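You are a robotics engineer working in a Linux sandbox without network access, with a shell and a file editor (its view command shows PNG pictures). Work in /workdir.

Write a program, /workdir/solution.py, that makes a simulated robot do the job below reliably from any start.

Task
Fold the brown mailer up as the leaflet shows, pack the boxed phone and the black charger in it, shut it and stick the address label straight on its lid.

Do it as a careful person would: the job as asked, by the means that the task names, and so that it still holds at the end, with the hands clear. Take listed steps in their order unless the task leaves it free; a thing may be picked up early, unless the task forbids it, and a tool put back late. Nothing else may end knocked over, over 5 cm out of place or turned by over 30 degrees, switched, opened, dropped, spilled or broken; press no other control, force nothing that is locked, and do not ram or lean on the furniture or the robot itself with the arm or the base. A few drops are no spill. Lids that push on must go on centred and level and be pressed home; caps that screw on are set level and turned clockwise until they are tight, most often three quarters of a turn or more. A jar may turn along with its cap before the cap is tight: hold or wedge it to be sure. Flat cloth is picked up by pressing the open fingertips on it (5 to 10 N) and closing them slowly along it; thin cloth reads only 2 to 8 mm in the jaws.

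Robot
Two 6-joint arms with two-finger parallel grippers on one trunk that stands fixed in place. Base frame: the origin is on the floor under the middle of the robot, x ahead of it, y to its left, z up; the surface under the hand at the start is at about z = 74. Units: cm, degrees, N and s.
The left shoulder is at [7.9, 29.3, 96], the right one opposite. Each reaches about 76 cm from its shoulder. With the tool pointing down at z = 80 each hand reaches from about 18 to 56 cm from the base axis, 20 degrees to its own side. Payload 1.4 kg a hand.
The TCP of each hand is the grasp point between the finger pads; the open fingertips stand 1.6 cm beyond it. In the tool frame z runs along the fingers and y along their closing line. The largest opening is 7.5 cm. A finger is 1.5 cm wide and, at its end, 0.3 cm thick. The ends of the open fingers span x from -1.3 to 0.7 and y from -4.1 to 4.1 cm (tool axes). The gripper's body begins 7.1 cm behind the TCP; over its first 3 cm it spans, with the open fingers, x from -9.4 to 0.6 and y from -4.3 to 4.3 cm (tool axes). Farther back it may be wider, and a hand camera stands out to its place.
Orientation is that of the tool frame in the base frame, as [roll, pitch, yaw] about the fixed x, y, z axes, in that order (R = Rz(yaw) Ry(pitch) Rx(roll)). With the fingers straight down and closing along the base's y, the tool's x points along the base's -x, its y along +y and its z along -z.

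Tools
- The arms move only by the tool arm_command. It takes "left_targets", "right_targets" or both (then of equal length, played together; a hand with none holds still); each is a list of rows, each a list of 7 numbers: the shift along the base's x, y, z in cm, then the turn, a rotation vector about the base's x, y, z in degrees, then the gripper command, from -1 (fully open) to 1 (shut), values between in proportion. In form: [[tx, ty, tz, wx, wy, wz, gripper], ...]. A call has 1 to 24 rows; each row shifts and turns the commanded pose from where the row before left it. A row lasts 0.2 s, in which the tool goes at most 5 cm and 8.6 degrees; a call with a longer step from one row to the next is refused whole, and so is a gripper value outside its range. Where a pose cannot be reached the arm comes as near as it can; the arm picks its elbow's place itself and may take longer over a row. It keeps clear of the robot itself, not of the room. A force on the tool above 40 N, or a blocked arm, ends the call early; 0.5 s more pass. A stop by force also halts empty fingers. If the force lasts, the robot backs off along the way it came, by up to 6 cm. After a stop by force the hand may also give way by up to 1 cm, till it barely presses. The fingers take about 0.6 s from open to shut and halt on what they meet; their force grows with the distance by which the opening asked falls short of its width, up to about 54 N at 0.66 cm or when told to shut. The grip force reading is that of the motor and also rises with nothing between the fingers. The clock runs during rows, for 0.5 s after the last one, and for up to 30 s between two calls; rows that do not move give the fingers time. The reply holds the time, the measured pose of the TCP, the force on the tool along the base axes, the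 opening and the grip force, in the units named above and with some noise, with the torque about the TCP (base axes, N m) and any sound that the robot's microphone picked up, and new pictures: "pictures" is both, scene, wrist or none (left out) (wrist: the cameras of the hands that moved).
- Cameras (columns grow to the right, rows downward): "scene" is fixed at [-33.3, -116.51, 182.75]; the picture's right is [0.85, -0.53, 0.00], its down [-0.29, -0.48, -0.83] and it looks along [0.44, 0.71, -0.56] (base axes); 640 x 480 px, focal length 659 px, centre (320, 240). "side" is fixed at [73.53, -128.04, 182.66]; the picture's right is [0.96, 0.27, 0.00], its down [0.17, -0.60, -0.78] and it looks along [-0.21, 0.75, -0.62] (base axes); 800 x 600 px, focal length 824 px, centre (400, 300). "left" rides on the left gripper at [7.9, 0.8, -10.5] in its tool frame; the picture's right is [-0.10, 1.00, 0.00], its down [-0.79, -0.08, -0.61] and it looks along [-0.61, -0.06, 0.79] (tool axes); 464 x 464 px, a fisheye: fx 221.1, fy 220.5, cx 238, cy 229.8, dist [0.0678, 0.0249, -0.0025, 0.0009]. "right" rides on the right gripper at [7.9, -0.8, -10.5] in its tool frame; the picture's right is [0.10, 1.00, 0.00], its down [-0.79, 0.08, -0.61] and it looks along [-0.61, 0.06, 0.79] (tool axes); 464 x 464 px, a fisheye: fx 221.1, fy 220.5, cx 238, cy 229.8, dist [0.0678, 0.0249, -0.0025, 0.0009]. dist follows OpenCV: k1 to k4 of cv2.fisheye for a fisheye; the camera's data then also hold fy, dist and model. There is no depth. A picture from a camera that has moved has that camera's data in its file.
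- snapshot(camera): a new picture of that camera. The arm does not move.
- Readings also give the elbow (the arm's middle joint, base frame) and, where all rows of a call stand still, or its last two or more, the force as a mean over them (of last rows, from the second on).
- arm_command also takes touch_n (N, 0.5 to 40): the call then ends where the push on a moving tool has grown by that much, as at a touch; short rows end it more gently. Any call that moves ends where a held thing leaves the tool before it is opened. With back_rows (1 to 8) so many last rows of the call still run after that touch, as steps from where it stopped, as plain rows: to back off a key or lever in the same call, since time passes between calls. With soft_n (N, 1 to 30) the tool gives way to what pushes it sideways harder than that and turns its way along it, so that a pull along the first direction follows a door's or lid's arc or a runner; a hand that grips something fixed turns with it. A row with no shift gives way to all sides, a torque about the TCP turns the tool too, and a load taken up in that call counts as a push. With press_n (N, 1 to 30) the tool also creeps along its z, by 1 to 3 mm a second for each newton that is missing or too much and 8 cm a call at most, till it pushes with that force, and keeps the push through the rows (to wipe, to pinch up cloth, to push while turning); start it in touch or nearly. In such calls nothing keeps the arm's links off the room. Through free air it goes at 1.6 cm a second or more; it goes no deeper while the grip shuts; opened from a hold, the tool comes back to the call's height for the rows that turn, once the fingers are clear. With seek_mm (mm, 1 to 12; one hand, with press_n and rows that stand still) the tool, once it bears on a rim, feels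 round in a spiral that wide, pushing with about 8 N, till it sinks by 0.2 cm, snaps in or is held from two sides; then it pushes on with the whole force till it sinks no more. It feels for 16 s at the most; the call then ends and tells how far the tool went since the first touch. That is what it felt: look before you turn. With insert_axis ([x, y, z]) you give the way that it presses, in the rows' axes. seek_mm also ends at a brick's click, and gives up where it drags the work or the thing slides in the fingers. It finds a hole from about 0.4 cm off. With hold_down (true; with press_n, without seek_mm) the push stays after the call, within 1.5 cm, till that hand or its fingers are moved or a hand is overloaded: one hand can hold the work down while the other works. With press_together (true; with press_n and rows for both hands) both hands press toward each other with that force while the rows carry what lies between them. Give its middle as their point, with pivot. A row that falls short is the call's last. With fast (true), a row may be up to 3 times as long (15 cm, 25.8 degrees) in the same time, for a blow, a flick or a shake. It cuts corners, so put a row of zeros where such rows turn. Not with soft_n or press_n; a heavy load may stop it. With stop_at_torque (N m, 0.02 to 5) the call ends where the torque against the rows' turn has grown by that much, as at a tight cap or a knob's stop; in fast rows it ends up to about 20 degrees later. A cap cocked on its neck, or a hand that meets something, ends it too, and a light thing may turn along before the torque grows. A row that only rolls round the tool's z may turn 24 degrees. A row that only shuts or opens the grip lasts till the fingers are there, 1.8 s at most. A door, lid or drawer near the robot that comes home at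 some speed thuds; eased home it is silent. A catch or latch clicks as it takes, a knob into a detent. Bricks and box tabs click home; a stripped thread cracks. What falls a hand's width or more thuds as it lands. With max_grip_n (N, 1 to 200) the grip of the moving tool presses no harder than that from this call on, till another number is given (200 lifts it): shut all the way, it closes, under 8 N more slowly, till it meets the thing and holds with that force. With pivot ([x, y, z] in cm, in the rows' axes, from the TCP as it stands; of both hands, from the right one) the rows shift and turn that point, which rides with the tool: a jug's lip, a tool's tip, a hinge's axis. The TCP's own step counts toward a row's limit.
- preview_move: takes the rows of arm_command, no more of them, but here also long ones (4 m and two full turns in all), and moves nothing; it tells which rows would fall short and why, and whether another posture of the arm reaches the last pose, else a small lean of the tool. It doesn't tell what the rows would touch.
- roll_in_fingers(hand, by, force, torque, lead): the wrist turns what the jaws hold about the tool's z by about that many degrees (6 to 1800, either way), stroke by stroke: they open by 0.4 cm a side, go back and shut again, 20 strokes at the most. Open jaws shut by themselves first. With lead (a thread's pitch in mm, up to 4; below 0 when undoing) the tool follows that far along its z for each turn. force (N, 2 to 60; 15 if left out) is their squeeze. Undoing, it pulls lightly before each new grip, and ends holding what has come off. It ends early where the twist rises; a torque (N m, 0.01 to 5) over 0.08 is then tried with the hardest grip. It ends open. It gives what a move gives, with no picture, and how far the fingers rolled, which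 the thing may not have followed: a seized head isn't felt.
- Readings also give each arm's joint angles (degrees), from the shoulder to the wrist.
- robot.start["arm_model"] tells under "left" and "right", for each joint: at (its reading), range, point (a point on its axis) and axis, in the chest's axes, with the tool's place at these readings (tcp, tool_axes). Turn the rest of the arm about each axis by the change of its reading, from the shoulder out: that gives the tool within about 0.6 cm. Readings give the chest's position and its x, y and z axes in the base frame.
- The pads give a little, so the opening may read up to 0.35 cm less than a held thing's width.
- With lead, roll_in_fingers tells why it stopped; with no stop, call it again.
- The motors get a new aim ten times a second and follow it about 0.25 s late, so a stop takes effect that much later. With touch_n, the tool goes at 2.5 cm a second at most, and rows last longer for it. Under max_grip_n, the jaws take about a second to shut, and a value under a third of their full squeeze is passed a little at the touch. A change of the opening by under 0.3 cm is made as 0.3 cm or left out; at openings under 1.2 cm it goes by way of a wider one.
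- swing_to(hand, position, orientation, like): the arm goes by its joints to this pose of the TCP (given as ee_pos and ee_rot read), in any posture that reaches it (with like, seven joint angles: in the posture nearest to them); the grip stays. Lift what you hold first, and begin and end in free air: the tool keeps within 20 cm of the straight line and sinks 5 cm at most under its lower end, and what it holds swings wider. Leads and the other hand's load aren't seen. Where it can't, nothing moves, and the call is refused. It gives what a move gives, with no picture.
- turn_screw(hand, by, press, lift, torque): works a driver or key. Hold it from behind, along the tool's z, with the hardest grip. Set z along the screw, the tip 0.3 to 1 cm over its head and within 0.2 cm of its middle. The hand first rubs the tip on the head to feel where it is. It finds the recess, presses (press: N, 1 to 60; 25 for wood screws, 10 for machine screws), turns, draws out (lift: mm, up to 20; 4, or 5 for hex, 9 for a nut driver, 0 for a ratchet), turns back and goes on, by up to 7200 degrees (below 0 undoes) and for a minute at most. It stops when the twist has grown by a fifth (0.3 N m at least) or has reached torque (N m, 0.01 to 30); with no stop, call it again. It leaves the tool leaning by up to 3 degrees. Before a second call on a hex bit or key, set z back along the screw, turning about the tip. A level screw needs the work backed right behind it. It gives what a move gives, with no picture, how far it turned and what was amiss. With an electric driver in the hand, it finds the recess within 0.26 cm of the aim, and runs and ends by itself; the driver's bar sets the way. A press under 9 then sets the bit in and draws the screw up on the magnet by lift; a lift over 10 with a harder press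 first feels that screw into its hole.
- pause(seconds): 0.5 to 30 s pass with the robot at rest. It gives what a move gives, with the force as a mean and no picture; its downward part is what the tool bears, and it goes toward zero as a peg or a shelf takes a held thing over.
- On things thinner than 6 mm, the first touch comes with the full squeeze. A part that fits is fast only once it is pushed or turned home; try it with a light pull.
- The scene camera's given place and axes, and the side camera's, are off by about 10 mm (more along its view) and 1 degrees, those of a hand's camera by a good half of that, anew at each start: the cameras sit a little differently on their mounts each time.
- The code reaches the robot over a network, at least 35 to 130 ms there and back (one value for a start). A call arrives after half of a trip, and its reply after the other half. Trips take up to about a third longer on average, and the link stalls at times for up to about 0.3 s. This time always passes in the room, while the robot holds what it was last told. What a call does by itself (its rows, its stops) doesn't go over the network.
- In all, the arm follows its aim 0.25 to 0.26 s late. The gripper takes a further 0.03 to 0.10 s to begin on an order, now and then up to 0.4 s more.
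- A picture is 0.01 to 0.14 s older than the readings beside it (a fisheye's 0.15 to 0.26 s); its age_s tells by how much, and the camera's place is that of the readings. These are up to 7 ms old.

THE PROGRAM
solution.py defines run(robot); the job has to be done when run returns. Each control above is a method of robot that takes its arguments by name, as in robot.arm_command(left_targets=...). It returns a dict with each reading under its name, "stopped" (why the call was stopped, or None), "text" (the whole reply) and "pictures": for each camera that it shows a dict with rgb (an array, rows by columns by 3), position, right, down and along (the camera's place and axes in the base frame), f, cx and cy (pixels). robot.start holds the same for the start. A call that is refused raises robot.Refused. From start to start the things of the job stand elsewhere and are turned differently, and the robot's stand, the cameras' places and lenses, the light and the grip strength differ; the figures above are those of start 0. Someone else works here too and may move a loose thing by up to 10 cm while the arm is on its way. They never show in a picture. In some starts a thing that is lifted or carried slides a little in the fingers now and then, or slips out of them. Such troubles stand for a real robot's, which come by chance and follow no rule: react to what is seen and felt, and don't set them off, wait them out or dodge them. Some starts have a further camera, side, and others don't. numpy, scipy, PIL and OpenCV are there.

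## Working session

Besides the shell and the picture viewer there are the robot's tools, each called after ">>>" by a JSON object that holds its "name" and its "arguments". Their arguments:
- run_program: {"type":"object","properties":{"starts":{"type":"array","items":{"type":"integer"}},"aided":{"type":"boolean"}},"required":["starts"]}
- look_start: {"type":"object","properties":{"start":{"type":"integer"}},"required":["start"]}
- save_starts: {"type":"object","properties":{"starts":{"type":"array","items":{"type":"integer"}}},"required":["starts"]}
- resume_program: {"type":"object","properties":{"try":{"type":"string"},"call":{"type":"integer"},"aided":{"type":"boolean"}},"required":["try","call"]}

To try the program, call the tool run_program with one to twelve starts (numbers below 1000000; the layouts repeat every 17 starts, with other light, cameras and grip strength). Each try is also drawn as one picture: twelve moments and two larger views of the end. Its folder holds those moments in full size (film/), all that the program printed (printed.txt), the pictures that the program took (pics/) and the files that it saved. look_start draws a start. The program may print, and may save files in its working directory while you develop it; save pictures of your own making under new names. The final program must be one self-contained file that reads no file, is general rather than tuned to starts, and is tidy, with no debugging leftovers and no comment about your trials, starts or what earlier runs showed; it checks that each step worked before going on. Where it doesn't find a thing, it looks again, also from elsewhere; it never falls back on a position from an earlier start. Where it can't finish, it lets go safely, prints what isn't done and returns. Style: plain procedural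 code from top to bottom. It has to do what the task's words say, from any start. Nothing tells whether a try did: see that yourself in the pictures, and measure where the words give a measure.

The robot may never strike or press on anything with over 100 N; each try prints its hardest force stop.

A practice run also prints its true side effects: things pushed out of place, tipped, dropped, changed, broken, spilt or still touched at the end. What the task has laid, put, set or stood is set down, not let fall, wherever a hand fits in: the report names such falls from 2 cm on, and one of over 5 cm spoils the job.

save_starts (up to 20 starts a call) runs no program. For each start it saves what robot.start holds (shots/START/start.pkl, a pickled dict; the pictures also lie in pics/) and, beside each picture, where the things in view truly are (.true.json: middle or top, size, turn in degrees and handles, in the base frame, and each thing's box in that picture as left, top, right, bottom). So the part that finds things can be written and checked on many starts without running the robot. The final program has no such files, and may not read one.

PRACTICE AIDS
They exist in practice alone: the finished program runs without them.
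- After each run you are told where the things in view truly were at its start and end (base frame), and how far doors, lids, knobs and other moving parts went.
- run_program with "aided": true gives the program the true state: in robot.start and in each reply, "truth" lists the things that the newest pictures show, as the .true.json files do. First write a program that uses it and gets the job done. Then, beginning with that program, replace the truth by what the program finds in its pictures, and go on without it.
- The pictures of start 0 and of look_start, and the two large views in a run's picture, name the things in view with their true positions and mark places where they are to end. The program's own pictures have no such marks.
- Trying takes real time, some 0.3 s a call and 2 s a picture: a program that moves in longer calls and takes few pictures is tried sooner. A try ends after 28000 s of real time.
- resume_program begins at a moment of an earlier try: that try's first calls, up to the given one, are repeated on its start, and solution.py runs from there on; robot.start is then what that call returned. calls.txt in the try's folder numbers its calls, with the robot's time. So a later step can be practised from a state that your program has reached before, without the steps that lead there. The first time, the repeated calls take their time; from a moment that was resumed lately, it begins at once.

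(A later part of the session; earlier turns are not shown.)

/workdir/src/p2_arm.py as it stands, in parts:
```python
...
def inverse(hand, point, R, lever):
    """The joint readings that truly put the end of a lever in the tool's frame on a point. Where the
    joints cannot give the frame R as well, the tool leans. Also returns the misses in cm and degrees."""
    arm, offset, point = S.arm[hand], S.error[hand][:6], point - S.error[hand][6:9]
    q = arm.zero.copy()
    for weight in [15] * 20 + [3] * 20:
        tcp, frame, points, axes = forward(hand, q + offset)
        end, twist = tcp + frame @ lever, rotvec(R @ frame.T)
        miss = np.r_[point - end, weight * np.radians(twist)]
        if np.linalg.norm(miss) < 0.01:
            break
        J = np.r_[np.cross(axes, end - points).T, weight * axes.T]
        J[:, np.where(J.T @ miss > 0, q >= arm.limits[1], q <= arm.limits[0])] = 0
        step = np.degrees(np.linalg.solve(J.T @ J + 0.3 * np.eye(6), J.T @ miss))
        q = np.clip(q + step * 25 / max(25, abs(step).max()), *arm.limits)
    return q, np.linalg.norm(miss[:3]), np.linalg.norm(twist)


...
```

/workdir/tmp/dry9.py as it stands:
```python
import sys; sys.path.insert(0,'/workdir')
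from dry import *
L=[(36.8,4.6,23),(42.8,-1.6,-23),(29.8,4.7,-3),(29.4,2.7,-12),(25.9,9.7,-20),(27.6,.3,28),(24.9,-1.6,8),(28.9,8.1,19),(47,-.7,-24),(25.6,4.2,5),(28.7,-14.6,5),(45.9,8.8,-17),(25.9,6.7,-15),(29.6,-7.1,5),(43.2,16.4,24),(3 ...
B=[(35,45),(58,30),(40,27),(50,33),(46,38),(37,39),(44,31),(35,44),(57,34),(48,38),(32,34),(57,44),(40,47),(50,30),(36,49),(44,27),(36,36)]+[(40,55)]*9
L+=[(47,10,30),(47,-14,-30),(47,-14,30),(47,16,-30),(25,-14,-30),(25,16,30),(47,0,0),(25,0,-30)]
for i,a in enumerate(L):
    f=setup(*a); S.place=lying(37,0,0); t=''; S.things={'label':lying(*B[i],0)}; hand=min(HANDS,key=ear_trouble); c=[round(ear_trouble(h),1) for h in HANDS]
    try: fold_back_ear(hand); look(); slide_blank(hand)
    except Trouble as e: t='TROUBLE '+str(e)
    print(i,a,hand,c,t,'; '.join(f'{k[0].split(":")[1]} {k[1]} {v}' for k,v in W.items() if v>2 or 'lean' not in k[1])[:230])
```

```bash
cd /workdir; sed -i 's/for weight in \[15\] \* 20 + \[3\] \* 20:/for weight in [15] * 20 + [3] * 15 + [1.5] * 10:/' src/p2_arm.py; python tmp/dry9.py | cut -c1-200 | grep -E '^(14|18) '; for d in runs/108_*; do echo $d; stat -c '%w %y %n' $d/log.txt $d/film.png $d/pics/000_left.png| cut -c12-19,47-55,72-; done; grep -o 'done cpu [0-9]*' runs/108_start59/log.txt | awk '{s+=$3} END{print s}'; ls runs/108_start59/pics | wc -l; du -sh runs; df -h /workdir | tail -1
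```

```text
14 (43.2, 16.4, 24) left [4.7, 12.9]  17 r lean 6.1; 17 r rowreach 4.3; 17 r low 2.0; 63 r low 2.0; 63 r rowreach 6.4
18 (47, -14, -30) right [18.6, -1]  17 l lean 11.5; 17 l rowreach 3.8; 17 l low 3.9; 63 l low 3.9; 63 l rowreach 5.7
runs/108_start56
10:32:11 10:38:12 runs/108_start56/log.txt
10:38:33 00:00:00 runs/108_start56/film.png
10:32:09 00:00:00 runs/108_start56/pics/000_left.png
runs/108_start59
10:32:12 11:04:40 runs/108_start59/log.txt
11:05:15 00:00:00 runs/108_start59/film.png
10:32:10 00:00:00 runs/108_start59/pics/000_left.png
runs/108_start61
10:32:11 10:37:49 runs/108_start61/log.txt
10:38:10 00:00:00 runs/108_start61/film.png
10:32:10 00:00:00 runs/108_start61/pics/000_left.png
runs/108_start65
10:32:11 10:36:17 runs/108_start65/log.txt
10:36:28 00:00:00 runs/108_start65/film.png
10:32:09 00:00:00 runs/108_start65/pics/000_left.png
56
188
2.3G	runs
/dev/vda        252G  4.7G   77G   6% /
```

>>> {"name": "run_program", "arguments": {"starts": [102,103,104,105,106,107,108,109,111,112,116,118], "aided": true}}

```text
start 102: the program ran to its end; ended at 649 s after 358 calls; force stops 2, the hardest at 40 N; side effects: parcel left back ear is still touched; parcel lid is still touched; picture: runs/112_start102/film.png
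truly, at the start (base frame, cm): brown mailer middle [36.8, 4.6, 74.1], turned -67.0 degrees; boxed phone middle [41.8, -31.6, 74.8], turned -22.0 degrees; brown mailer inside top [37.1, 4.8, 74.3], turned -67.0 degrees; black charger middle [25.6, -16.5, 75.0], turned -101.0 degrees; address label middle [35.1, 44.9, 81.5], turned -98.0 degrees; brown mailer right front ear middle [33.5, -9.6, 74.1], turned to -0.0 degrees (shut 90.0, open 0.0); brown mailer left outer wall middle [31.7, 16.7, 74.1], turned to -0.0 degrees (shut 90.0, open 0.0); brown mailer right outer wall middle [41.8, -7.5, 74.1], turned to -0.0 degrees (shut 90.0, open 0.0); brown mailer left front ear middle [24.3, 12.3, 74.1], turned to -0.0 degrees (shut 90.0, open 0.0); brown mailer left wall top middle [30.3, 20.0, 74.1], turned to 0.0 degrees (shut 90.0, open 0.0); brown mailer right wall top middle [43.2, -10.8, 74.1], turned to 0.0 degrees (shut 90.0, open 0.0); brown mailer front wall middle [28.8, 1.3, 74.1], turned to 0.0 degrees (shut 90.0, open 0.0); brown mailer right inner wall middle [44.6, -14.0, 74.1], turned to 0.0 degrees (shut 90.0, open 0.0); brown mailer left inner wall middle [29.0, 23.3, 74.1], turned to 0.0 degrees (shut 90.0, open 0.0); brown mailer left back ear middle [40.0, 18.9, 74.1], turned to 0.0 degrees (shut 90.0, open 0.0); brown mailer back wall middle [44.8, 8.0, 74.1], turned to -0.0 degrees (shut 90.0, open 0.0)
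truly, at the end (base frame, cm): brown mailer middle [40.0, 0.5, 75.3], turned -90.0 degrees; boxed phone middle [41.8, -31.6, 74.8], turned -22.0 degrees; brown mailer inside top [40.3, 0.5, 75.5], turned -90.0 degrees; black charger middle [49.1, -24.5, 75.0], turned -178.0 degrees; address label middle [35.1, 44.9, 81.5], turned -98.0 degrees; brown mailer left back ear middle [42.3, 9.9, 78.8], turned to 92.4 degrees (shut 90.0, open 0.0); brown mailer left front ear middle [36.1, 9.7, 77.8], turned to 96.5 degrees (shut 90.0, open 0.0); brown mailer left outer wall middle [39.8, 13.6, 75.6], turned to 8.6 degrees (shut 90.0, open 0.0); brown mailer left wall top middle [39.7, 17.1, 76.1], turned to 0.0 degrees (shut 90.0, open 0.0); brown mailer left lid wing middle [44.0, 11.8, 87.8], turned to -1.4 degrees (shut 90.0, open 0.0); brown mailer back wall middle [44.6, 0.6, 79.5], turned to 90.4 degrees (shut 90.0, open 0.0); brown mailer left inner wall middle [39.5, 20.6, 76.6], turned to 0.2 degrees (shut 90.0, open 0.0); brown mailer front wall middle [33.8, 0.5, 77.4], turned to 85.6 degrees (shut 90.0, open 0.0); brown mailer lid middle [44.0, 0.7, 87.9], turned to -11.8 degrees (shut 90.0, open 0.0); brown mailer right lid wing middle [44.0, -10.4, 88.1], turned to 3.0 degrees (shut 90.0, open 0.0); brown mailer right inner wall middle [38.7, -10.5, 82.3], turned to 86.7 degrees (shut 90.0, open 0.0)
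truly, parts that move: brown mailer right front ear turns from 90 (shut) to 0 (open) degrees: -0 at the start, -75.7 to 172 on the way, 88 at the end; brown mailer left outer wall turns from 90 (shut) to 0 (open) degrees: -0 at the start, -0.4 to 10.4 on the way, 8.6 at the end; brown mailer right outer wall turns from 90 (shut) to 0 (open) degrees: -0 at the start, -0.8 to 90.6 on the way, 54.5 at the end; brown mailer left front ear turns from 90 (shut) to 0 (open) degrees: -0 at the start, -75.7 to 172.1 on the way, 96.5 at the end; brown mailer left wall top turns from 90 (shut) to 0 (open) degrees: 0 at the start, 0 to 1.8 on the way, 0 at the end; brown mailer right wall top turns from 90 (shut) to 0 (open) degrees: 0 at the start, -25 to 97.6 on the way, 19.6 at the end; brown mailer front wall turns from 90 (shut) to 0 (open) degrees: 0 at the start, 0 to 160.6 on the way, 85.6 at the end; brown mailer right inner wall turns from 90 (shut) to 0 (open) degrees: 0 at the start, 0 to 143.3 on the way, 86.7 at the end
Trouble trying to fold the front wall: stopped in row 1 (right hand): the force on the tool passed its limit at 40 N (the readings are from after the stop); the commanded pose is now the measured one
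Trouble trying to roll the right side in: stopped in row 2 (right hand): the force on the tool passed its limit at 40 N (the readings are from after the stop); the commanded pose is now the measured one
Trouble trying to roll the right side in: the right hand is held up
TROUBLE roll the right side in failed four times
end roll the right side in M(40.0,0.5,0,t11) bw=90 fw=86 l=-12 lbe=92 lfe=96 low=9 rbe=89 rfe=88 riw=87 row=54 rwt=20

start 103: the program ran to its end; ended at 898 s after 511 calls; force stops 2, the hardest at 40 N; side effects: none; picture: runs/112_start103/film.png
truly, at the start (base frame, cm): brown mailer middle [42.8, -1.6, 74.1], turned -113.0 degrees; boxed phone middle [70.6, -26.2, 74.8], turned -13.0 degrees; brown mailer inside top [43.2, -1.8, 74.3], turned -113.0 degrees; black charger middle [51.1, -29.2, 75.0], turned -120.0 degrees; address label middle [57.8, 30.5, 81.5], turned -52.0 degrees; brown mailer front wall middle [34.9, 1.8, 74.1], turned to 0.0 degrees (shut 90.0, open 0.0); brown mailer right inner wall middle [34.9, -20.2, 74.1], turned to 0.0 degrees (shut 90.0, open 0.0); brown mailer right wall top middle [36.2, -17.0, 74.1], turned to 0.0 degrees (shut 90.0, open 0.0); brown mailer left front ear middle [39.7, 12.7, 74.1], turned to -0.0 degrees (shut 90.0, open 0.0); brown mailer right outer wall middle [37.7, -13.7, 74.1], turned to -0.0 degrees (shut 90.0, open 0.0); brown mailer right front ear middle [30.3, -9.2, 74.1], turned to -0.0 degrees (shut 90.0, open 0.0); brown mailer right back ear middle [46.0, -15.9, 74.1], turned to 0.0 degrees (shut 90.0, open 0.0); brown mailer left outer wall middle [48.0, 10.4, 74.1], turned to -0.0 degrees (shut 90.0, open 0.0); brown mailer left wall top middle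 [49.4, 13.7, 74.1], turned to 0.0 degrees (shut 90.0, open 0.0); brown mailer right lid wing middle [54.2, -18.6, 74.1], turned to 0.0 degrees (shut 90.0, open 0.0); brown mailer left inner wall middle [50.8, 16.9, 74.1], turned to 0.0 degrees (shut 90.0, open 0.0)
truly, at the end (base frame, cm): brown mailer middle [44.4, 1.7, 74.1], turned -129.0 degrees; boxed phone middle [45.2, 1.7, 75.1], turned 51.0 degrees; black charger middle [44.1, 1.1, 77.0], turned -131.0 degrees; address label middle [43.8, 1.0, 80.6], turned -128.0 degrees; brown mailer right wall top middle [38.4, -5.6, 80.7], turned to 77.2 degrees (shut 90.0, open 0.0); brown mailer right back ear middle [40.7, -7.5, 77.2], turned to 89.5 degrees (shut 90.0, open 0.0); brown mailer right lid wing middle [39.1, -5.0, 78.0], turned to 92.9 degrees (shut 90.0, open 0.0); brown mailer right outer wall middle [38.2, -5.9, 77.4], turned to 89.7 degrees (shut 90.0, open 0.0); brown mailer right inner wall middle [38.6, -5.3, 77.6], turned to 102.0 degrees (shut 90.0, open 0.0); brown mailer left wall top middle [50.4, 9.1, 80.7], turned to 80.8 degrees (shut 90.0, open 0.0); brown mailer right front ear middle [36.0, -3.7, 77.3], turned to 89.5 degrees (shut 90.0, open 0.0); brown mailer front wall middle [40.2, 5.2, 77.4], turned to 89.3 degrees (shut 90.0, open 0.0); brown mailer tuck flap middle [40.4, 5.0, 77.3], turned to 88.2 degrees (shut 90.0, open 0.0); brown mailer left lid wing middle [50.0, 8.3, 78.0], turned to 92.0 degrees (shut 90.0, open 0.0); brown mailer lid middle [44.4, 1.7, 80.4], turned to 91.4 degrees (shut 90.0, open 0.0); brown mailer left inner wall middle [50.2, 8.8, 77.6], turned to 98.5 degrees (shut 90.0, open 0.0)
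truly, parts that move: brown mailer front wall turns from 90 (shut) to 0 (open) degrees: 0 at the start, 0 to 160.2 on the way, 89.3 at the end; brown mailer right inner wall turns from 90 (shut) to 0 (open) degrees: 0 at the start, -1.2 to 104.3 on the way, 102 at the end; brown mailer right wall top turns from 90 (shut) to 0 (open) degrees: 0 at the start, -0.1 to 98.5 on the way, 77.2 at the end; brown mailer left front ear turns from 90 (shut) to 0 (open) degrees: -0 at the start, -74.6 to 172.1 on the way, 89.5 at the end; brown mailer right outer wall turns from 90 (shut) to 0 (open) degrees: -0 at the start, -0.9 to 91 on the way, 89.7 at the end; brown mailer right front ear turns from 90 (shut) to 0 (open) degrees: -0 at the start, -74.6 to 172.1 on the way, 89.5 at the end; brown mailer right back ear turns from 90 (shut) to 0 (open) degrees: 0 at the start, 0 to 172 on the way, 89.5 at the end; brown mailer left outer wall turns from 90 (shut) to 0 (open) degrees: -0 at the start, -0.8 to 90.4 on the way, 89.6 at the end
Trouble trying to fold the front wall: stopped in row 1 (right hand): the force on the tool passed its limit at 40 N (the readings are from after the stop); the commanded pose is now the measured one
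Trouble trying to roll the right side in: stopped in row 11 (right hand): the force on the tool passed its limit at 40 N (the readings are from after the stop); the commanded pose is now the measured one
end press the label on straight M(44.4,1.7,-39,t0) lid=None L[43.8, 1.0, 80.6] rel[-0.  -0.9] yaw1 t3 z[80.4, 80.8] fd[60.7, 32.7, 77.7]

start 104: the program ran to its end; ended at 758 s after 413 calls; force stops 2, the hardest at 40 N; side effects: parcel flap is still touched; picture: runs/112_start104/film.png
truly, at the start (base frame, cm): brown mailer middle [29.8, 4.7, 74.1], turned -93.0 degrees; boxed phone middle [43.1, -32.0, 74.8], turned 93.0 degrees; brown mailer inside top [30.2, 4.7, 74.3], turned -93.0 degrees; black charger middle [24.7, -30.6, 75.0], turned 38.0 degrees; address label middle [39.6, 27.2, 81.5], turned -55.0 degrees; brown mailer right inner wall middle [28.8, -15.5, 74.1], turned to 0.0 degrees (shut 90.0, open 0.0); brown mailer right wall top middle [29.0, -12.0, 74.1], turned to 0.0 degrees (shut 90.0, open 0.0); brown mailer right outer wall middle [29.2, -8.4, 74.1], turned to -0.0 degrees (shut 90.0, open 0.0); brown mailer right back ear middle [37.7, -7.6, 74.1], turned to 0.0 degrees (shut 90.0, open 0.0); brown mailer front wall middle [21.1, 5.1, 74.1], turned to 0.0 degrees (shut 90.0, open 0.0); brown mailer right front ear middle [20.7, -6.8, 74.1], turned to -0.0 degrees (shut 90.0, open 0.0); brown mailer right lid wing middle [46.4, -7.2, 74.1], turned to 0.0 degrees (shut 90.0, open 0.0); brown mailer left front ear middle [21.8, 17.0, 74.1], turned to -0.0 degrees (shut 90.0, open 0.0); brown mailer left outer wall middle [30.4, 17.8, 74.1], turned to -0.0 degrees (shut 90.0, open 0.0); brown mailer back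 wall middle [38.4, 4.3, 74.1], turned to -0.0 degrees (shut 90.0, open 0.0); brown mailer left wall top middle [30.5, 21.4, 74.1], turned to 0.0 degrees (shut 90.0, open 0.0)
truly, at the end (base frame, cm): brown mailer middle [34.6, 11.8, 74.6], turned -135.0 degrees; boxed phone middle [33.6, -13.8, 74.8], turned 90.0 degrees; brown mailer inside top [34.9, 11.5, 74.7], turned -135.0 degrees; black charger middle [35.9, -35.8, 75.0], turned 0.0 degrees; address label middle [39.6, 27.2, 81.6], turned -55.0 degrees; brown mailer tuck flap middle [37.4, 9.0, 93.8], turned to -0.3 degrees (shut 90.0, open 0.0); brown mailer lid middle [38.2, 8.1, 85.8], turned to 13.9 degrees (shut 90.0, open 0.0); brown mailer left lid wing middle [46.2, 15.9, 85.8], turned to -1.0 degrees (shut 90.0, open 0.0); brown mailer left wall top middle [41.8, 18.1, 81.1], turned to 81.6 degrees (shut 90.0, open 0.0); brown mailer right lid wing middle [30.3, 0.4, 85.8], turned to 2.5 degrees (shut 90.0, open 0.0); brown mailer left inner wall middle [41.3, 18.0, 78.0], turned to 97.7 degrees (shut 90.0, open 0.0); brown mailer left outer wall middle [41.8, 18.5, 77.9], turned to 89.6 degrees (shut 90.0, open 0.0); brown mailer back wall middle [38.6, 7.8, 77.4], turned to 89.9 degrees (shut 90.0, open 0.0); brown mailer front wall middle [31.0, 15.4, 78.3], turned to 89.7 degrees (shut 90.0, open 0.0); brown mailer left front ear middle [39.5, 20.4, 78.0], turned to 89.5 degrees (shut 90.0, open 0.0); brown mailer left back ear middle [43.7, 16.1, 77.5], turned to 89.5 degrees (shut 90.0, open 0.0)
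truly, parts that move: brown mailer right inner wall turns from 90 (shut) to 0 (open) degrees: 0 at the start, -0.1 to 110.4 on the way, 90.4 at the end; brown mailer right wall top turns from 90 (shut) to 0 (open) degrees: 0 at the start, -0.1 to 98.3 on the way, 89 at the end; brown mailer right outer wall turns from 90 (shut) to 0 (open) degrees: -0 at the start, -0.8 to 90.3 on the way, 89.6 at the end; brown mailer right back ear turns from 90 (shut) to 0 (open) degrees: 0 at the start, 0 to 172 on the way, 89.5 at the end; brown mailer front wall turns from 90 (shut) to 0 (open) degrees: 0 at the start, 0 to 160.6 on the way, 89.7 at the end; brown mailer right front ear turns from 90 (shut) to 0 (open) degrees: -0 at the start, -75.8 to 172.1 on the way, 89.5 at the end; brown mailer right lid wing turns from 90 (shut) to 0 (open) degrees: 0 at the start, 0 to 14.4 on the way, 2.5 at the end; brown mailer left front ear turns from 90 (shut) to 0 (open) degrees: -0 at the start, -75.8 to 172.1 on the way, 89.5 at the end
Trouble trying to fold the front wall: stopped in row 1 (right hand): the force on the tool passed its limit at 40 N (the readings are from after the stop); the commanded pose is now the measured one
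Trouble trying to roll the left side in: stopped in row 2 (left hand): the force on the tool passed its limit at 40 N (the readings are from after the stop); the commanded pose is now the measured one
Trouble trying to pack the phone: the mailer was not found
Trouble trying to pack the phone: the mailer was not found
Trouble trying to pack the phone: the mailer was not found
Trouble trying to pack the phone: the phone is not in the fingers
Trouble trying to pack the phone: the mailer was not found
TROUBLE pack the phone failed four times
end pack the phone M(34.6,11.8,-45,t5) bw=90 fw=90 l=14 lbe=90 lfe=90 liw=98 low=90 lwt=82 rbe=90 rfe=90 riw=90 row=90 rwt=89

start 105: the program ran to its end; ended at 779 s after 405 calls; force stops 3, the hardest at 40 N; side effects: parcel left back ear is still touched; picture: runs/112_start105/film.png
truly, at the start (base frame, cm): brown mailer middle [29.4, 2.7, 74.1], turned -102.0 degrees; boxed phone middle [33.7, -42.2, 75.0], turned -68.0 degrees; brown mailer inside top [29.8, 2.6, 74.3], turned -102.0 degrees; black charger middle [33.6, -27.9, 75.0], turned 81.0 degrees; address label middle [50.4, 32.7, 81.5], turned -66.0 degrees; brown mailer right inner wall middle [25.2, -17.0, 74.1], turned to 0.0 degrees (shut 90.0, open 0.0); brown mailer right back ear middle [35.2, -10.7, 74.1], turned to 0.0 degrees (shut 90.0, open 0.0); brown mailer right wall top middle [25.9, -13.6, 74.1], turned to 0.0 degrees (shut 90.0, open 0.0); brown mailer right outer wall middle [26.7, -10.1, 74.1], turned to -0.0 degrees (shut 90.0, open 0.0); brown mailer right lid wing middle [43.9, -11.7, 74.1], turned to 0.0 degrees (shut 90.0, open 0.0); brown mailer front wall middle [21.0, 4.5, 74.1], turned to 0.0 degrees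 (shut 90.0, open 0.0); brown mailer left front ear middle [23.5, 16.1, 74.1], turned to -0.0 degrees (shut 90.0, open 0.0); brown mailer left outer wall middle [32.1, 15.5, 74.1], turned to -0.0 degrees (shut 90.0, open 0.0); brown mailer right front ear middle [18.6, -7.1, 74.1], turned to -0.0 degrees (shut 90.0, open 0.0); brown mailer left wall top middle [32.9, 19.0, 74.1], turned to 0.0 degrees (shut 90.0, open 0.0); brown mailer back wall middle [37.9, 0.9, 74.1], turned to -0.0 degrees (shut 90.0, open 0.0)
truly, at the end (base frame, cm): brown mailer middle [35.0, 0.8, 74.2], turned -92.0 degrees; boxed phone middle [33.7, -42.2, 75.0], turned -68.0 degrees; brown mailer inside top [35.4, 0.8, 74.3], turned -92.0 degrees; black charger middle [43.9, -29.9, 75.0], turned 1.0 degrees; address label middle [50.4, 32.7, 81.5], turned -66.0 degrees; brown mailer left back ear middle [41.0, 10.1, 78.1], turned to 91.4 degrees (shut 90.0, open 0.0); brown mailer left front ear middle [32.2, 10.8, 77.3], turned to 80.3 degrees (shut 90.0, open 0.0); brown mailer left outer wall middle [35.4, 13.9, 74.2], turned to 0.2 degrees (shut 90.0, open 0.0); brown mailer left wall top middle [35.5, 17.5, 74.2], turned to 0.4 degrees (shut 90.0, open 0.0); brown mailer back wall middle [42.6, 0.6, 76.6], turned to 48.0 degrees (shut 90.0, open 0.0); brown mailer left inner wall middle [35.6, 21.0, 74.2], turned to 0.1 degrees (shut 90.0, open 0.0); brown mailer left lid wing middle [48.6, 11.5, 82.9], turned to 0.0 degrees (shut 90.0, open 0.0); brown mailer front wall middle [29.5, 1.0, 77.4], turned to 88.4 degrees (shut 90.0, open 0.0); brown mailer lid middle [48.3, 0.4, 82.9], turned to -0.5 degrees (shut 90.0, open 0.0); brown mailer right front ear middle [31.6, -8.6,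 77.3], turned to 89.7 degrees (shut 90.0, open 0.0); brown mailer right back ear middle [40.4, -8.8, 78.1], turned to 90.2 degrees (shut 90.0, open 0.0)
truly, parts that move: brown mailer right inner wall turns from 90 (shut) to 0 (open) degrees: 0 at the start, -0.1 to 0 on the way, -0.1 at the end; brown mailer right back ear turns from 90 (shut) to 0 (open) degrees: 0 at the start, -0.1 to 172 on the way, 90.2 at the end; brown mailer right wall top turns from 90 (shut) to 0 (open) degrees: 0 at the start, -0.1 to 0.7 on the way, 0.5 at the end; brown mailer right outer wall turns from 90 (shut) to 0 (open) degrees: -0 at the start, -0.1 to 1.4 on the way, 0.5 at the end; brown mailer right lid wing turns from 90 (shut) to 0 (open) degrees: 0 at the start, 0 to 0.1 on the way, 0.1 at the end; brown mailer front wall turns from 90 (shut) to 0 (open) degrees: 0 at the start, 0 to 160.8 on the way, 88.4 at the end; brown mailer left front ear turns from 90 (shut) to 0 (open) degrees: -0 at the start, -76.6 to 172.1 on the way, 80.3 at the end; brown mailer left outer wall turns from 90 (shut) to 0 (open) degrees: -0 at the start, -0.2 to 0.6 on the way, 0.2 at the end
Trouble trying to roll the right side in: stopped in row 2 (right hand): the force on the tool passed its limit at 40 N (the readings are from after the stop); the commanded pose is now the measured one
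Trouble trying to roll the right side in: stopped in row 2 (right hand): the force on the tool passed its limit at 40 N (the readings are from after the stop); the commanded pose is now the measured one
Trouble trying to roll the right side in: stopped in row 2 (right hand): the force on the tool passed its limit at 40 N (the readings are from after the stop); the commanded pose is now the measured one
TROUBLE roll the right side in failed four times
end roll the right side in M(35.0,0.8,-2,t0) bw=48 fw=88 lbe=91 lfe=80 rbe=90 rfe=90

start 106: the program ran to its end; ended at 495 s after 330 calls; force stops 5, the hardest at 40 N; side effects: none; picture: runs/112_start106/film.png
truly, at the start (base frame, cm): brown mailer middle [25.9, 9.7, 74.1], turned -110.0 degrees; boxed phone middle [54.1, -16.9, 74.8], turned 173.0 degrees; brown mailer inside top [26.3, 9.6, 74.3], turned -110.0 degrees; black charger middle [34.3, -19.4, 75.0], turned 178.0 degrees; address label middle [46.2, 37.6, 81.5], turned -73.0 degrees; brown mailer right back ear middle [29.9, -4.3, 74.1], turned to 0.0 degrees (shut 90.0, open 0.0); brown mailer left wall top middle [31.5, 25.4, 74.1], turned to 0.0 degrees (shut 90.0, open 0.0); brown mailer left outer wall middle [30.3, 22.1, 74.1], turned to -0.0 degrees (shut 90.0, open 0.0); brown mailer left inner wall middle [32.7, 28.8, 74.1], turned to 0.0 degrees (shut 90.0, open 0.0); brown mailer right outer wall middle [21.5, -2.6, 74.1], turned to -0.0 degrees (shut 90.0, open 0.0); brown mailer right wall top middle [20.3, -6.0, 74.1], turned to 0.0 degrees (shut 90.0, open 0.0); brown mailer left back ear middle [37.9, 18.1, 74.1], turned to 0.0 degrees (shut 90.0, open 0.0); brown mailer right inner wall middle [19.1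, -9.3, 74.1], turned to 0.0 degrees (shut 90.0, open 0.0); brown mailer left front ear middle [21.9, 23.8, 74.1], turned to -0.0 degrees (shut 90.0, open 0.0); brown mailer right lid wing middle [38.3, -6.5, 74.1], turned to 0.0 degrees (shut 90.0, open 0.0); brown mailer back wall middle [34.1, 6.8, 74.1], turned to -0.0 degrees (shut 90.0, open 0.0)
truly, at the end (base frame, cm): brown mailer middle [33.9, -7.2, 76.0], turned -92.0 degrees; boxed phone middle [53.3, -37.3, 75.0], turned 179.0 degrees; brown mailer inside top [34.3, -7.2, 76.0], turned -92.0 degrees; black charger middle [47.5, -28.0, 75.0], turned 180.0 degrees; address label middle [46.2, 37.6, 81.5], turned -73.0 degrees; brown mailer right front ear middle [27.5, -18.4, 81.1], turned to -38.5 degrees (shut 90.0, open 0.0); brown mailer left front ear middle [32.0, 2.6, 80.5], turned to 83.6 degrees (shut 90.0, open 0.0); brown mailer left wall top middle [34.5, 9.4, 76.0], turned to 0.9 degrees (shut 90.0, open 0.0); brown mailer left inner wall middle [34.6, 13.0, 76.1], turned to 0.4 degrees (shut 90.0, open 0.0); brown mailer left outer wall middle [34.4, 5.9, 76.0], turned to 0.0 degrees (shut 90.0, open 0.0); brown mailer right wall top middle [33.3, -23.9, 76.0], turned to 0.4 degrees (shut 90.0, open 0.0); brown mailer right inner wall middle [33.2, -27.4, 76.0], turned to -0.0 degrees (shut 90.0, open 0.0); brown mailer right outer wall middle [33.4, -20.3, 76.0], turned to 0.0 degrees (shut 90.0, open 0.0); brown mailer front wall middle [29.3, -7.1, 81.0], turned to 80.0 degrees (shut 90.0, open 0.0); brown mailer left back ear middle [42.4, 2.0, 76.6], turned to 89.9 degrees (shut 90.0, open 0.0); brown mailer right back ear middle [41.8, -17.0, 76.6], turned to 90.4 degrees (shut 90.0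, open 0.0)
truly, parts that move: brown mailer right back ear turns from 90 (shut) to 0 (open) degrees: 0 at the start, 0 to 172 on the way, 90.4 at the end; brown mailer left wall top turns from 90 (shut) to 0 (open) degrees: 0 at the start, -0.1 to 1.1 on the way, 0.9 at the end; brown mailer left outer wall turns from 90 (shut) to 0 (open) degrees: -0 at the start, -0.9 to 0.2 on the way, 0 at the end; brown mailer left inner wall turns from 90 (shut) to 0 (open) degrees: 0 at the start, 0 to 0.4 on the way, 0.4 at the end; brown mailer right outer wall turns from 90 (shut) to 0 (open) degrees: -0 at the start, -0 to 1.1 on the way, 0 at the end; brown mailer right wall top turns from 90 (shut) to 0 (open) degrees: 0 at the start, 0 to 0.4 on the way, 0.4 at the end; brown mailer left back ear turns from 90 (shut) to 0 (open) degrees: 0 at the start, 0 to 172 on the way, 89.9 at the end; brown mailer right inner wall turns from 90 (shut) to 0 (open) degrees: 0 at the start, 0 to 0 on the way, -0 at the end
Trouble trying to make room: the charger is not in the fingers
Trouble trying to fold the front wall: stopped in row 1 (right hand): the force on the tool passed its limit at 40 N (the readings are from after the stop); the commanded pose is now the measured one
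Trouble trying to fold the right front ear: stopped in row 11 (right hand): the force on the tool passed its limit at 40 N (the readings are from after the stop); the commanded pose is now the measured one
Trouble trying to fold the right front ear: stopped in row 11 (right hand): the force on the tool passed its limit at 40 N (the readings are from after the stop); the commanded pose is now the measured one
Trouble trying to fold the right front ear: stopped in row 10 (right hand): the force on the tool passed its limit at 40 N (the readings are from after the stop); the commanded pose is now the measured one
Trouble trying to fold the right front ear: stopped in row 10 (right hand): the force on the tool passed its limit at 40 N (the readings are from after the stop); the commanded pose is now the measured one
TROUBLE fold the right front ear failed four times
end fold the right front ear M(33.9,-7.2,-2,t20) bw=19 fw=80 lbe=90 lfe=84 rbe=90 rfe=-38

start 107: the program ran to its end; ended at 953 s after 543 calls; force stops 0; side effects: none; picture: runs/112_start107/film.png
truly, at the start (base frame, cm): brown mailer middle [27.6, 0.3, 74.1], turned -62.0 degrees; boxed phone middle [51.7, -22.3, 74.8], turned -48.0 degrees; brown mailer inside top [28.0, 0.5, 74.3], turned -62.0 degrees; black charger middle [30.5, -30.1, 75.0], turned -158.0 degrees; address label middle [37.4, 39.1, 81.5], turned -80.0 degrees; brown mailer right outer wall middle [33.7, -11.3, 74.1], turned to -0.0 degrees (shut 90.0, open 0.0); brown mailer right front ear middle [25.6, -14.2, 74.1], turned to -0.0 degrees (shut 90.0, open 0.0); brown mailer back wall middle [35.3, 4.3, 74.1], turned to -0.0 degrees (shut 90.0, open 0.0); brown mailer right wall top middle [35.4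, -14.5, 74.1], turned to 0.0 degrees (shut 90.0, open 0.0); brown mailer left back ear middle [29.6, 14.7, 74.1], turned to 0.0 degrees (shut 90.0, open 0.0); brown mailer right inner wall middle [37.0, -17.6, 74.1], turned to 0.0 degrees (shut 90.0, open 0.0); brown mailer lid middle [42.8, 8.3, 74.1], turned to -0.0 degrees (shut 90.0, open 0.0); brown mailer left lid wing middle [37.6, 18.1, 74.1], turned to 0.0 degrees (shut 90.0, open 0.0); brown mailer left outer wall middle [21.5, 11.8, 74.1], turned to -0.0 degrees (shut 90.0, open 0.0); brown mailer right back ear middle [40.7, -6.3, 74.1], turned to 0.0 degrees (shut 90.0, open 0.0); brown mailer front wall middle [20.0, -3.8, 74.1], turned to 0.0 degrees (shut 90.0, open 0.0)
truly, at the end (base frame, cm): brown mailer middle [42.9, 1.8, 74.1], turned -130.0 degrees; boxed phone middle [43.5, 1.8, 75.1], turned 49.0 degrees; brown mailer inside top [43.2, 1.5, 74.3], turned -130.0 degrees; black charger middle [42.5, 1.3, 77.0], turned -132.0 degrees; address label middle [42.1, 1.0, 80.6], turned -130.0 degrees; brown mailer right wall top middle [36.8, -5.5, 80.7], turned to 81.8 degrees (shut 90.0, open 0.0); brown mailer right back ear middle [39.0, -7.4, 77.2], turned to 89.5 degrees (shut 90.0, open 0.0); brown mailer right lid wing middle [37.5, -4.9, 78.0], turned to 91.9 degrees (shut 90.0, open 0.0); brown mailer right outer wall middle [36.6, -5.8, 77.4], turned to 89.6 degrees (shut 90.0, open 0.0); brown mailer right inner wall middle [37.0, -5.2, 77.6], turned to 97.5 degrees (shut 90.0, open 0.0); brown mailer left wall top middle [49.0, 9.1, 80.7], turned to 80.9 degrees (shut 90.0, open 0.0); brown mailer right front ear middle [34.4, -3.5, 77.3], turned to 89.5 degrees (shut 90.0, open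 0.0); brown mailer left front ear middle [46.7, 11.0, 77.3], turned to 89.5 degrees (shut 90.0, open 0.0); brown mailer front wall middle [38.7, 5.3, 77.4], turned to 89.3 degrees (shut 90.0, open 0.0); brown mailer tuck flap middle [39.0, 5.1, 77.3], turned to 88.2 degrees (shut 90.0, open 0.0); brown mailer left lid wing middle [48.5, 8.3, 78.0], turned to 92.5 degrees (shut 90.0, open 0.0)
truly, parts that move: brown mailer right outer wall turns from 90 (shut) to 0 (open) degrees: -0 at the start, -0.8 to 90.4 on the way, 89.6 at the end; brown mailer right front ear turns from 90 (shut) to 0 (open) degrees: -0 at the start, -76.3 to 172 on the way, 89.5 at the end; brown mailer back wall turns from 90 (shut) to 0 (open) degrees: -0 at the start, -0 to 91.2 on the way, 91.1 at the end; brown mailer right wall top turns from 90 (shut) to 0 (open) degrees: 0 at the start, -0.1 to 97.7 on the way, 81.8 at the end; brown mailer left back ear turns from 90 (shut) to 0 (open) degrees: 0 at the start, 0 to 172 on the way, 89.5 at the end; brown mailer right inner wall turns from 90 (shut) to 0 (open) degrees: 0 at the start, 0 to 102 on the way, 97.5 at the end; brown mailer lid turns from 90 (shut) to 0 (open) degrees: -0 at the start, -3.1 to 91.5 on the way, 91.4 at the end; brown mailer left lid wing turns from 90 (shut) to 0 (open) degrees: 0 at the start, 0 to 172 on the way, 92.5 at the end
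TROUBLE press the label on straight failed four times
end press the label on straight M(42.9,1.8,-40,t0) lid=None L[42.1, 1.0, 80.6] rel[-0.1 -1.1] yaw0 t3 z[80.4, 80.8] fd[41.1, 39.7, 77.7]

start 108: the program ran to its end; ended at 681 s after 344 calls; force stops 2, the hardest at 42 N; side effects: parcel left back ear is still touched; parcel left dust is still touched; picture: runs/112_start108/film.png
truly, at the start (base frame, cm): brown mailer middle [24.9, -1.6, 74.1], turned -82.0 degrees; boxed phone middle [51.1, -33.2, 74.8], turned -70.0 degrees; brown mailer inside top [25.3, -1.6, 74.3], turned -82.0 degrees; black charger middle [33.5, -37.3, 75.0], turned -143.0 degrees; address label middle [44.1, 31.4, 81.5], turned -76.0 degrees; brown mailer left outer wall middle [23.0, 11.3, 74.1], turned to -0.0 degrees (shut 90.0, open 0.0); brown mailer left back ear middle [31.6, 11.4, 74.1], turned to 0.0 degrees (shut 90.0, open 0.0); brown mailer left wall top middle [22.5, 14.9, 74.1], turned to 0.0 degrees (shut 90.0, open 0.0); brown mailer back wall middle [33.5, -0.4, 74.1], turned to -0.0 degrees (shut 90.0, open 0.0); brown mailer left inner wall middle [22.0, 18.4, 74.1], turned to 0.0 degrees (shut 90.0, open 0.0); brown mailer left front ear middle [14.8, 8.9, 74.1], turned to -0.0 degrees (shut 90.0, open 0.0); brown mailer left lid wing middle [40.3, 11.8, 74.1], turned to 0.0 degrees (shut 90.0, open 0.0); brown mailer front wall middle [16.4, -2.8, 74.1], turned to -0.0 degrees (shut 90.0, open 0.0); brown mailer lid middle [41.9, 0.8, 74.1], turned to -0.0 degrees (shut 90.0, open 0.0); brown mailer right back ear middle [35.0, -12.2, 74.1], turned to 0.0 degrees (shut 90.0, open 0.0); key mat middle [36.9, -69.5, 78.7], turned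 -90.0 degrees
truly, at the end (base frame, cm): brown mailer middle [45.4, -0.4, 74.3], turned -58.0 degrees; boxed phone middle [51.1, -33.2, 74.8], turned -70.0 degrees; brown mailer inside top [45.8, -0.1, 74.4], turned -58.0 degrees; black charger middle [33.5, -37.3, 75.0], turned -143.0 degrees; address label middle [44.1, 31.4, 81.5], turned -76.0 degrees; brown mailer left back ear middle [42.5, 10.4, 77.3], turned to 61.2 degrees (shut 90.0, open 0.0); brown mailer left front ear middle [37.8, 6.4, 77.2], turned to 83.5 degrees (shut 90.0, open 0.0); brown mailer left outer wall middle [38.5, 10.7, 74.3], turned to 2.5 degrees (shut 90.0, open 0.0); brown mailer left wall top middle [36.6, 13.8, 74.5], turned to 0.5 degrees (shut 90.0, open 0.0); brown mailer left lid wing middle [44.4, 12.2, 86.0], turned to -3.8 degrees (shut 90.0, open 0.0); brown mailer left inner wall middle [34.7, 16.8, 74.7], turned to 0.7 degrees (shut 90.0, open 0.0); brown mailer back wall middle [49.9, 2.4, 77.6], turned to 91.7 degrees (shut 90.0, open 0.0); brown mailer front wall middle [40.9, -3.2, 77.4], turned to 92.4 degrees (shut 90.0, open 0.0); brown mailer lid middle [50.2, 2.7, 86.1], turned to -8.2 degrees (shut 90.0, open 0.0); brown mailer tuck flap middle [50.8, 3.1, 94.1], turned to 0.3 degrees (shut 90.0, open 0.0); brown mailer right back ear middle [52.8, -6.8, 77.4], turned to 92.9 degrees (shut 90.0, open 0.0)
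truly, parts that move: brown mailer left outer wall turns from 90 (shut) to 0 (open) degrees: -0 at the start, -0.8 to 13.6 on the way, 2.5 at the end; brown mailer left back ear turns from 90 (shut) to 0 (open) degrees: 0 at the start, 0 to 172 on the way, 61.2 at the end; brown mailer left wall top turns from 90 (shut) to 0 (open) degrees: 0 at the start, 0 to 2.8 on the way, 0.5 at the end; brown mailer back wall turns from 90 (shut) to 0 (open) degrees: -0 at the start, -0.1 to 92.6 on the way, 91.7 at the end; brown mailer left inner wall turns from 90 (shut) to 0 (open) degrees: 0 at the start, 0 to 0.8 on the way, 0.7 at the end; brown mailer left front ear turns from 90 (shut) to 0 (open) degrees: -0 at the start, -76.1 to 172.1 on the way, 83.5 at the end; brown mailer left lid wing turns from 90 (shut) to 0 (open) degrees: 0 at the start, -4.8 to 0 on the way, -3.8 at the end; brown mailer front wall turns from 90 (shut) to 0 (open) degrees: -0 at the start, -0 to 160.7 on the way, 92.4 at the end
Trouble trying to lift the front wall: stopped in row 15 (left hand): the arm was blocked (arm near the robot's body); the commanded pose is now the measured one
Trouble trying to roll the right side in: stopped in row 2 (right hand): the force on the tool passed its limit at 40 N (the readings are from after the stop); the commanded pose is now the measured one
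Trouble trying to roll the right side in: the right hand is held up
Trouble trying to roll the right side in: stopped in row 2 (right hand): the force on the tool passed its limit at 42 N (the readings are from after the stop); the commanded pose is now the measured one
Trouble trying to roll the right side in: the mailer was not found
TROUBLE roll the right side in failed four times
end roll the right side in M(45.4,-0.4,32,t1) bw=92 fw=92 l=-8 lbe=61 lfe=84 llw=-4 rbe=93 rfe=93 riw=86 row=51

start 109: the program ran to its end; ended at 822 s after 439 calls; force stops 3, the hardest at 40 N; side effects: parcel right side is still touched; parcel right inner is still touched; picture: runs/112_start109/film.png
truly, at the start (base frame, cm): brown mailer middle [28.9, 8.1, 74.1], turned -71.0 degrees; boxed phone middle [52.8, -14.0, 74.8], turned 10.0 degrees; brown mailer inside top [29.3, 8.3, 74.3], turned -71.0 degrees; black charger middle [28.2, -22.0, 75.0], turned 24.0 degrees; address label middle [35.3, 43.9, 81.5], turned -55.0 degrees; brown mailer left back ear middle [33.1, 22.1, 74.1], turned to 0.0 degrees (shut 90.0, open 0.0); brown mailer back wall middle [37.1, 11.0, 74.1], turned to -0.0 degrees (shut 90.0, open 0.0); brown mailer left lid wing middle [41.5, 24.2, 74.1], turned to 0.0 degrees (shut 90.0, open 0.0); brown mailer lid middle [45.1, 13.7, 74.1], turned to -0.0 degrees (shut 90.0, open 0.0); brown mailer left outer wall middle [24.7, 20.5, 74.1], turned to -0.0 degrees (shut 90.0, open 0.0); brown mailer left wall top middle [23.5, 23.9, 74.1], turned to 0.0 degrees (shut 90.0, open 0.0); brown mailer right front ear middle [24.7, -5.9, 74.1], turned to -0.0 degrees (shut 90.0, open 0.0); brown mailer left inner wall middle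 [22.3, 27.2, 74.1], turned to 0.0 degrees (shut 90.0, open 0.0); brown mailer right wall top middle [34.3, -7.6, 74.1], turned to 0.0 degrees (shut 90.0, open 0.0); brown mailer right outer wall middle [33.2, -4.3, 74.1], turned to -0.0 degrees (shut 90.0, open 0.0); brown mailer right inner wall middle [35.5, -11.0, 74.1], turned to 0.0 degrees (shut 90.0, open 0.0)
truly, at the end (base frame, cm): brown mailer middle [40.7, 1.1, 74.2], turned -96.0 degrees; boxed phone middle [54.3, -17.9, 74.8], turned 1.0 degrees; brown mailer inside top [41.1, 1.1, 74.4], turned -96.0 degrees; black charger middle [50.5, -26.8, 75.0], turned 1.0 degrees; address label middle [35.3, 43.9, 81.5], turned -55.0 degrees; brown mailer right front ear middle [36.3, -8.0, 77.6], turned to 89.9 degrees (shut 90.0, open 0.0); brown mailer right wall top middle [39.8, -8.4, 80.8], turned to 59.6 degrees (shut 90.0, open 0.0); brown mailer right inner wall middle [39.8, -8.1, 77.8], turned to 120.0 degrees (shut 90.0, open 0.0); brown mailer right outer wall middle [39.7, -8.7, 77.4], turned to 90.4 degrees (shut 90.0, open 0.0); brown mailer right back ear middle [43.2, -8.7, 77.6], turned to 89.9 degrees (shut 90.0, open 0.0); brown mailer front wall middle [34.9, 1.7, 77.4], turned to 81.9 degrees (shut 90.0, open 0.0); brown mailer right lid wing middle [46.6, -10.7, 85.8], turned to 0.0 degrees (shut 90.0, open 0.0); brown mailer back wall middle [46.5, 0.5, 77.4], turned to 82.4 degrees (shut 90.0, open 0.0); brown mailer lid middle [47.7, 0.4, 85.8], turned to -0.3 degrees (shut 90.0, open 0.0); brown mailer left inner wall middle [41.8, 12.0, 81.5], turned to 74.8 degrees (shut 90.0, open 0.0); brown mailer left wall top middle [42.1, 14.8, 79.8], turned to 26.8 degrees (shut 90.0,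 open 0.0)
truly, parts that move: brown mailer left back ear turns from 90 (shut) to 0 (open) degrees: 0 at the start, 0 to 172 on the way, 89.4 at the end; brown mailer back wall turns from 90 (shut) to 0 (open) degrees: -0 at the start, -0.4 to 90.2 on the way, 82.4 at the end; brown mailer left lid wing turns from 90 (shut) to 0 (open) degrees: 0 at the start, 0 to 0 on the way, 0 at the end; brown mailer lid turns from 90 (shut) to 0 (open) degrees: -0 at the start, -0.4 to 0.3 on the way, -0.3 at the end; brown mailer left outer wall turns from 90 (shut) to 0 (open) degrees: -0 at the start, -0.9 to 92.4 on the way, 52.9 at the end; brown mailer left wall top turns from 90 (shut) to 0 (open) degrees: 0 at the start, -8 to 80.9 on the way, 26.8 at the end; brown mailer right front ear turns from 90 (shut) to 0 (open) degrees: -0 at the start, -76.6 to 172 on the way, 89.9 at the end; brown mailer left inner wall turns from 90 (shut) to 0 (open) degrees: 0 at the start, 0 to 125.5 on the way, 74.8 at the end
Trouble trying to roll the left side in: stopped in row 2 (left hand): the force on the tool passed its limit at 40 N (the readings are from after the stop); the commanded pose is now the measured one
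Trouble trying to roll the left side in: stopped in row 2 (left hand): the force on the tool passed its limit at 40 N (the readings are from after the stop); the commanded pose is now the measured one
Trouble trying to roll the left side in: stopped in row 2 (left hand): the force on the tool passed its limit at 40 N (the readings are from after the stop); the commanded pose is now the measured one
TROUBLE roll the left side in failed four times
end roll the left side in M(40.7,1.1,-6,t0) bw=82 fw=82 lbe=89 lfe=87 liw=75 low=53 lwt=27 rbe=90 rfe=90 riw=120 row=90 rwt=60

start 111: the program ran to its end; ended at 867 s after 431 calls; force stops 1, the hardest at 40 N; side effects: parcel flap is still touched; picture: runs/112_start111/film.png
truly, at the start (base frame, cm): brown mailer middle [25.6, 4.2, 74.1], turned -85.0 degrees; boxed phone middle [53.4, -25.4, 74.8], turned 119.0 degrees; brown mailer inside top [26.0, 4.2, 74.3], turned -85.0 degrees; black charger middle [33.8, -31.7, 75.0], turned 63.0 degrees; address label middle [48.0, 37.7, 81.5], turned -119.0 degrees; brown mailer left back ear middle [33.1, 16.7, 74.1], turned to 0.0 degrees (shut 90.0, open 0.0); brown mailer right wall top middle [27.0, -12.4, 74.1], turned to 0.0 degrees (shut 90.0, open 0.0); brown mailer right outer wall middle [26.7, -8.9, 74.1], turned to -0.0 degrees (shut 90.0, open 0.0); brown mailer right inner wall middle [27.2, -16.0, 74.1], turned to 0.0 degrees (shut 90.0, open 0.0); brown mailer right back ear middle [35.0, -7.0, 74.1], turned to 0.0 degrees (shut 90.0, open 0.0); brown mailer left outer wall middle [24.5, 17.2, 74.1], turned to -0.0 degrees (shut 90.0, open 0.0); brown mailer left wall top middle [24.3, 20.8, 74.1], turned to 0.0 degrees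 (shut 90.0, open 0.0); brown mailer back wall middle [34.2, 4.9, 74.1], turned to -0.0 degrees (shut 90.0, open 0.0); brown mailer left lid wing middle [41.8, 16.6, 74.1], turned to 0.0 degrees (shut 90.0, open 0.0); brown mailer left inner wall middle [24.0, 24.3, 74.1], turned to 0.0 degrees (shut 90.0, open 0.0); brown mailer right front ear middle [18.1, -8.3, 74.1], turned to -0.0 degrees (shut 90.0, open 0.0)
truly, at the end (base frame, cm): brown mailer middle [36.0, 25.7, 74.8], turned -118.0 degrees; boxed phone middle [39.0, 1.9, 74.8], turned -92.0 degrees; brown mailer inside top [36.4, 25.5, 74.9], turned -118.0 degrees; black charger middle [33.8, -31.7, 75.0], turned 63.0 degrees; address label middle [48.1, 37.7, 81.5], turned -119.0 degrees; brown mailer tuck flap middle [41.1, 22.7, 94.0], turned to -1.5 degrees (shut 90.0, open 0.0); brown mailer lid middle [41.4, 22.7, 85.9], turned to 10.0 degrees (shut 90.0, open 0.0); brown mailer right lid wing middle [35.9, 13.0, 85.8], turned to 5.0 degrees (shut 90.0, open 0.0); brown mailer left lid wing middle [46.6, 32.5, 86.0], turned to 0.2 degrees (shut 90.0, open 0.0); brown mailer right inner wall middle [31.1, 15.1, 80.6], turned to 68.5 degrees (shut 90.0, open 0.0); brown mailer back wall middle [41.1, 22.9, 77.5], turned to 88.1 degrees (shut 90.0, open 0.0); brown mailer left wall top middle [41.1, 33.7, 81.4], turned to 79.9 degrees (shut 90.0, open 0.0); brown mailer right back ear middle [34.5, 15.6, 77.6], turned to 88.1 degrees (shut 90.0, open 0.0); brown mailer front wall middle [31.6, 28.0, 78.6], turned to 90.6 degrees (shut 90.0, open 0.0); brown mailer right front ear middle [29.2, 18.5, 78.1], turned to 89.1 degrees (shut 90.0, open 0.0); brown mailer right wall top middle [29.5, 12.5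, 79.3], turned to 52.1 degrees (shut 90.0, open 0.0)
truly, parts that move: brown mailer left back ear turns from 90 (shut) to 0 (open) degrees: 0 at the start, 0 to 172 on the way, 89.5 at the end; brown mailer right wall top turns from 90 (shut) to 0 (open) degrees: 0 at the start, 0 to 97.7 on the way, 52.1 at the end; brown mailer right outer wall turns from 90 (shut) to 0 (open) degrees: -0 at the start, -0.6 to 90.5 on the way, 41.5 at the end; brown mailer right inner wall turns from 90 (shut) to 0 (open) degrees: 0 at the start, 0 to 122.4 on the way, 68.5 at the end; brown mailer right back ear turns from 90 (shut) to 0 (open) degrees: 0 at the start, 0 to 172 on the way, 88.1 at the end; brown mailer left outer wall turns from 90 (shut) to 0 (open) degrees: -0 at the start, -26.7 to 90.4 on the way, 89.6 at the end; brown mailer left wall top turns from 90 (shut) to 0 (open) degrees: 0 at the start, -3.2 to 93.2 on the way, 79.9 at the end; brown mailer back wall turns from 90 (shut) to 0 (open) degrees: -0 at the start, -0.3 to 89.5 on the way, 88.1 at the end
Trouble trying to roll the left side in: stopped in row 2 (left hand): the force on the tool passed its limit at 40 N (the readings are from after the stop); the commanded pose is now the measured one
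Trouble trying to pack the phone: the mailer was not found
Trouble trying to pack the phone: the mailer was not found
Trouble trying to pack the phone: the mailer was not found
Trouble trying to pack the phone: the mailer was not found
TROUBLE pack the phone failed four times
end pack the phone M(36.0,25.7,-28,t6) bw=88 fw=91 l=10 lbe=90 lfe=90 liw=99 low=90 lwt=80 rbe=88 rfe=89 riw=68 rlw=5 row=42 rwt=52

start 112: the program ran to its end; ended at 745 s after 391 calls; force stops 4, the hardest at 40 N; side effects: parcel right side is still touched; parcel right inner is still touched; picture: runs/112_start112/film.png
truly, at the start (base frame, cm): brown mailer middle [28.7, -14.6, 74.1], turned -85.0 degrees; boxed phone middle [58.6, -31.7, 74.8], turned -114.0 degrees; brown mailer inside top [29.1, -14.6, 74.3], turned -85.0 degrees; black charger middle [46.9, -36.6, 75.0], turned 20.0 degrees; address label middle [31.9, 34.0, 81.5], turned -59.0 degrees; brown mailer left wall top middle [27.4, 2.0, 74.1], turned to 0.0 degrees (shut 90.0, open 0.0); brown mailer left inner wall middle [27.1, 5.6, 74.1], turned to 0.0 degrees (shut 90.0, open 0.0); brown mailer right wall top middle [30.1, -31.2, 74.1], turned to 0.0 degrees (shut 90.0, open 0.0); brown mailer left outer wall middle [27.7, -1.5, 74.1], turned to -0.0 degrees (shut 90.0, open 0.0); brown mailer right outer wall middle [29.8, -27.7, 74.1], turned to -0.0 degrees (shut 90.0, open 0.0); brown mailer right inner wall middle [30.4, -34.7, 74.1], turned to 0.0 degrees (shut 90.0, open 0.0); brown mailer right back ear middle [38.2, -25.8, 74.1], turned to 0.0 degrees (shut 90.0, open 0.0); brown mailer left back ear middle [36.3, -2.1, 74.1], turned to 0.0 degrees (shut 90.0, open 0.0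); brown mailer left front ear middle [19.3, -3.4, 74.1], turned to -0.0 degrees (shut 90.0, open 0.0); brown mailer right front ear middle [21.2, -27.1, 74.1], turned to -0.0 degrees (shut 90.0, open 0.0); brown mailer right lid wing middle [46.7, -24.3, 74.1], turned to 0.0 degrees (shut 90.0, open 0.0)
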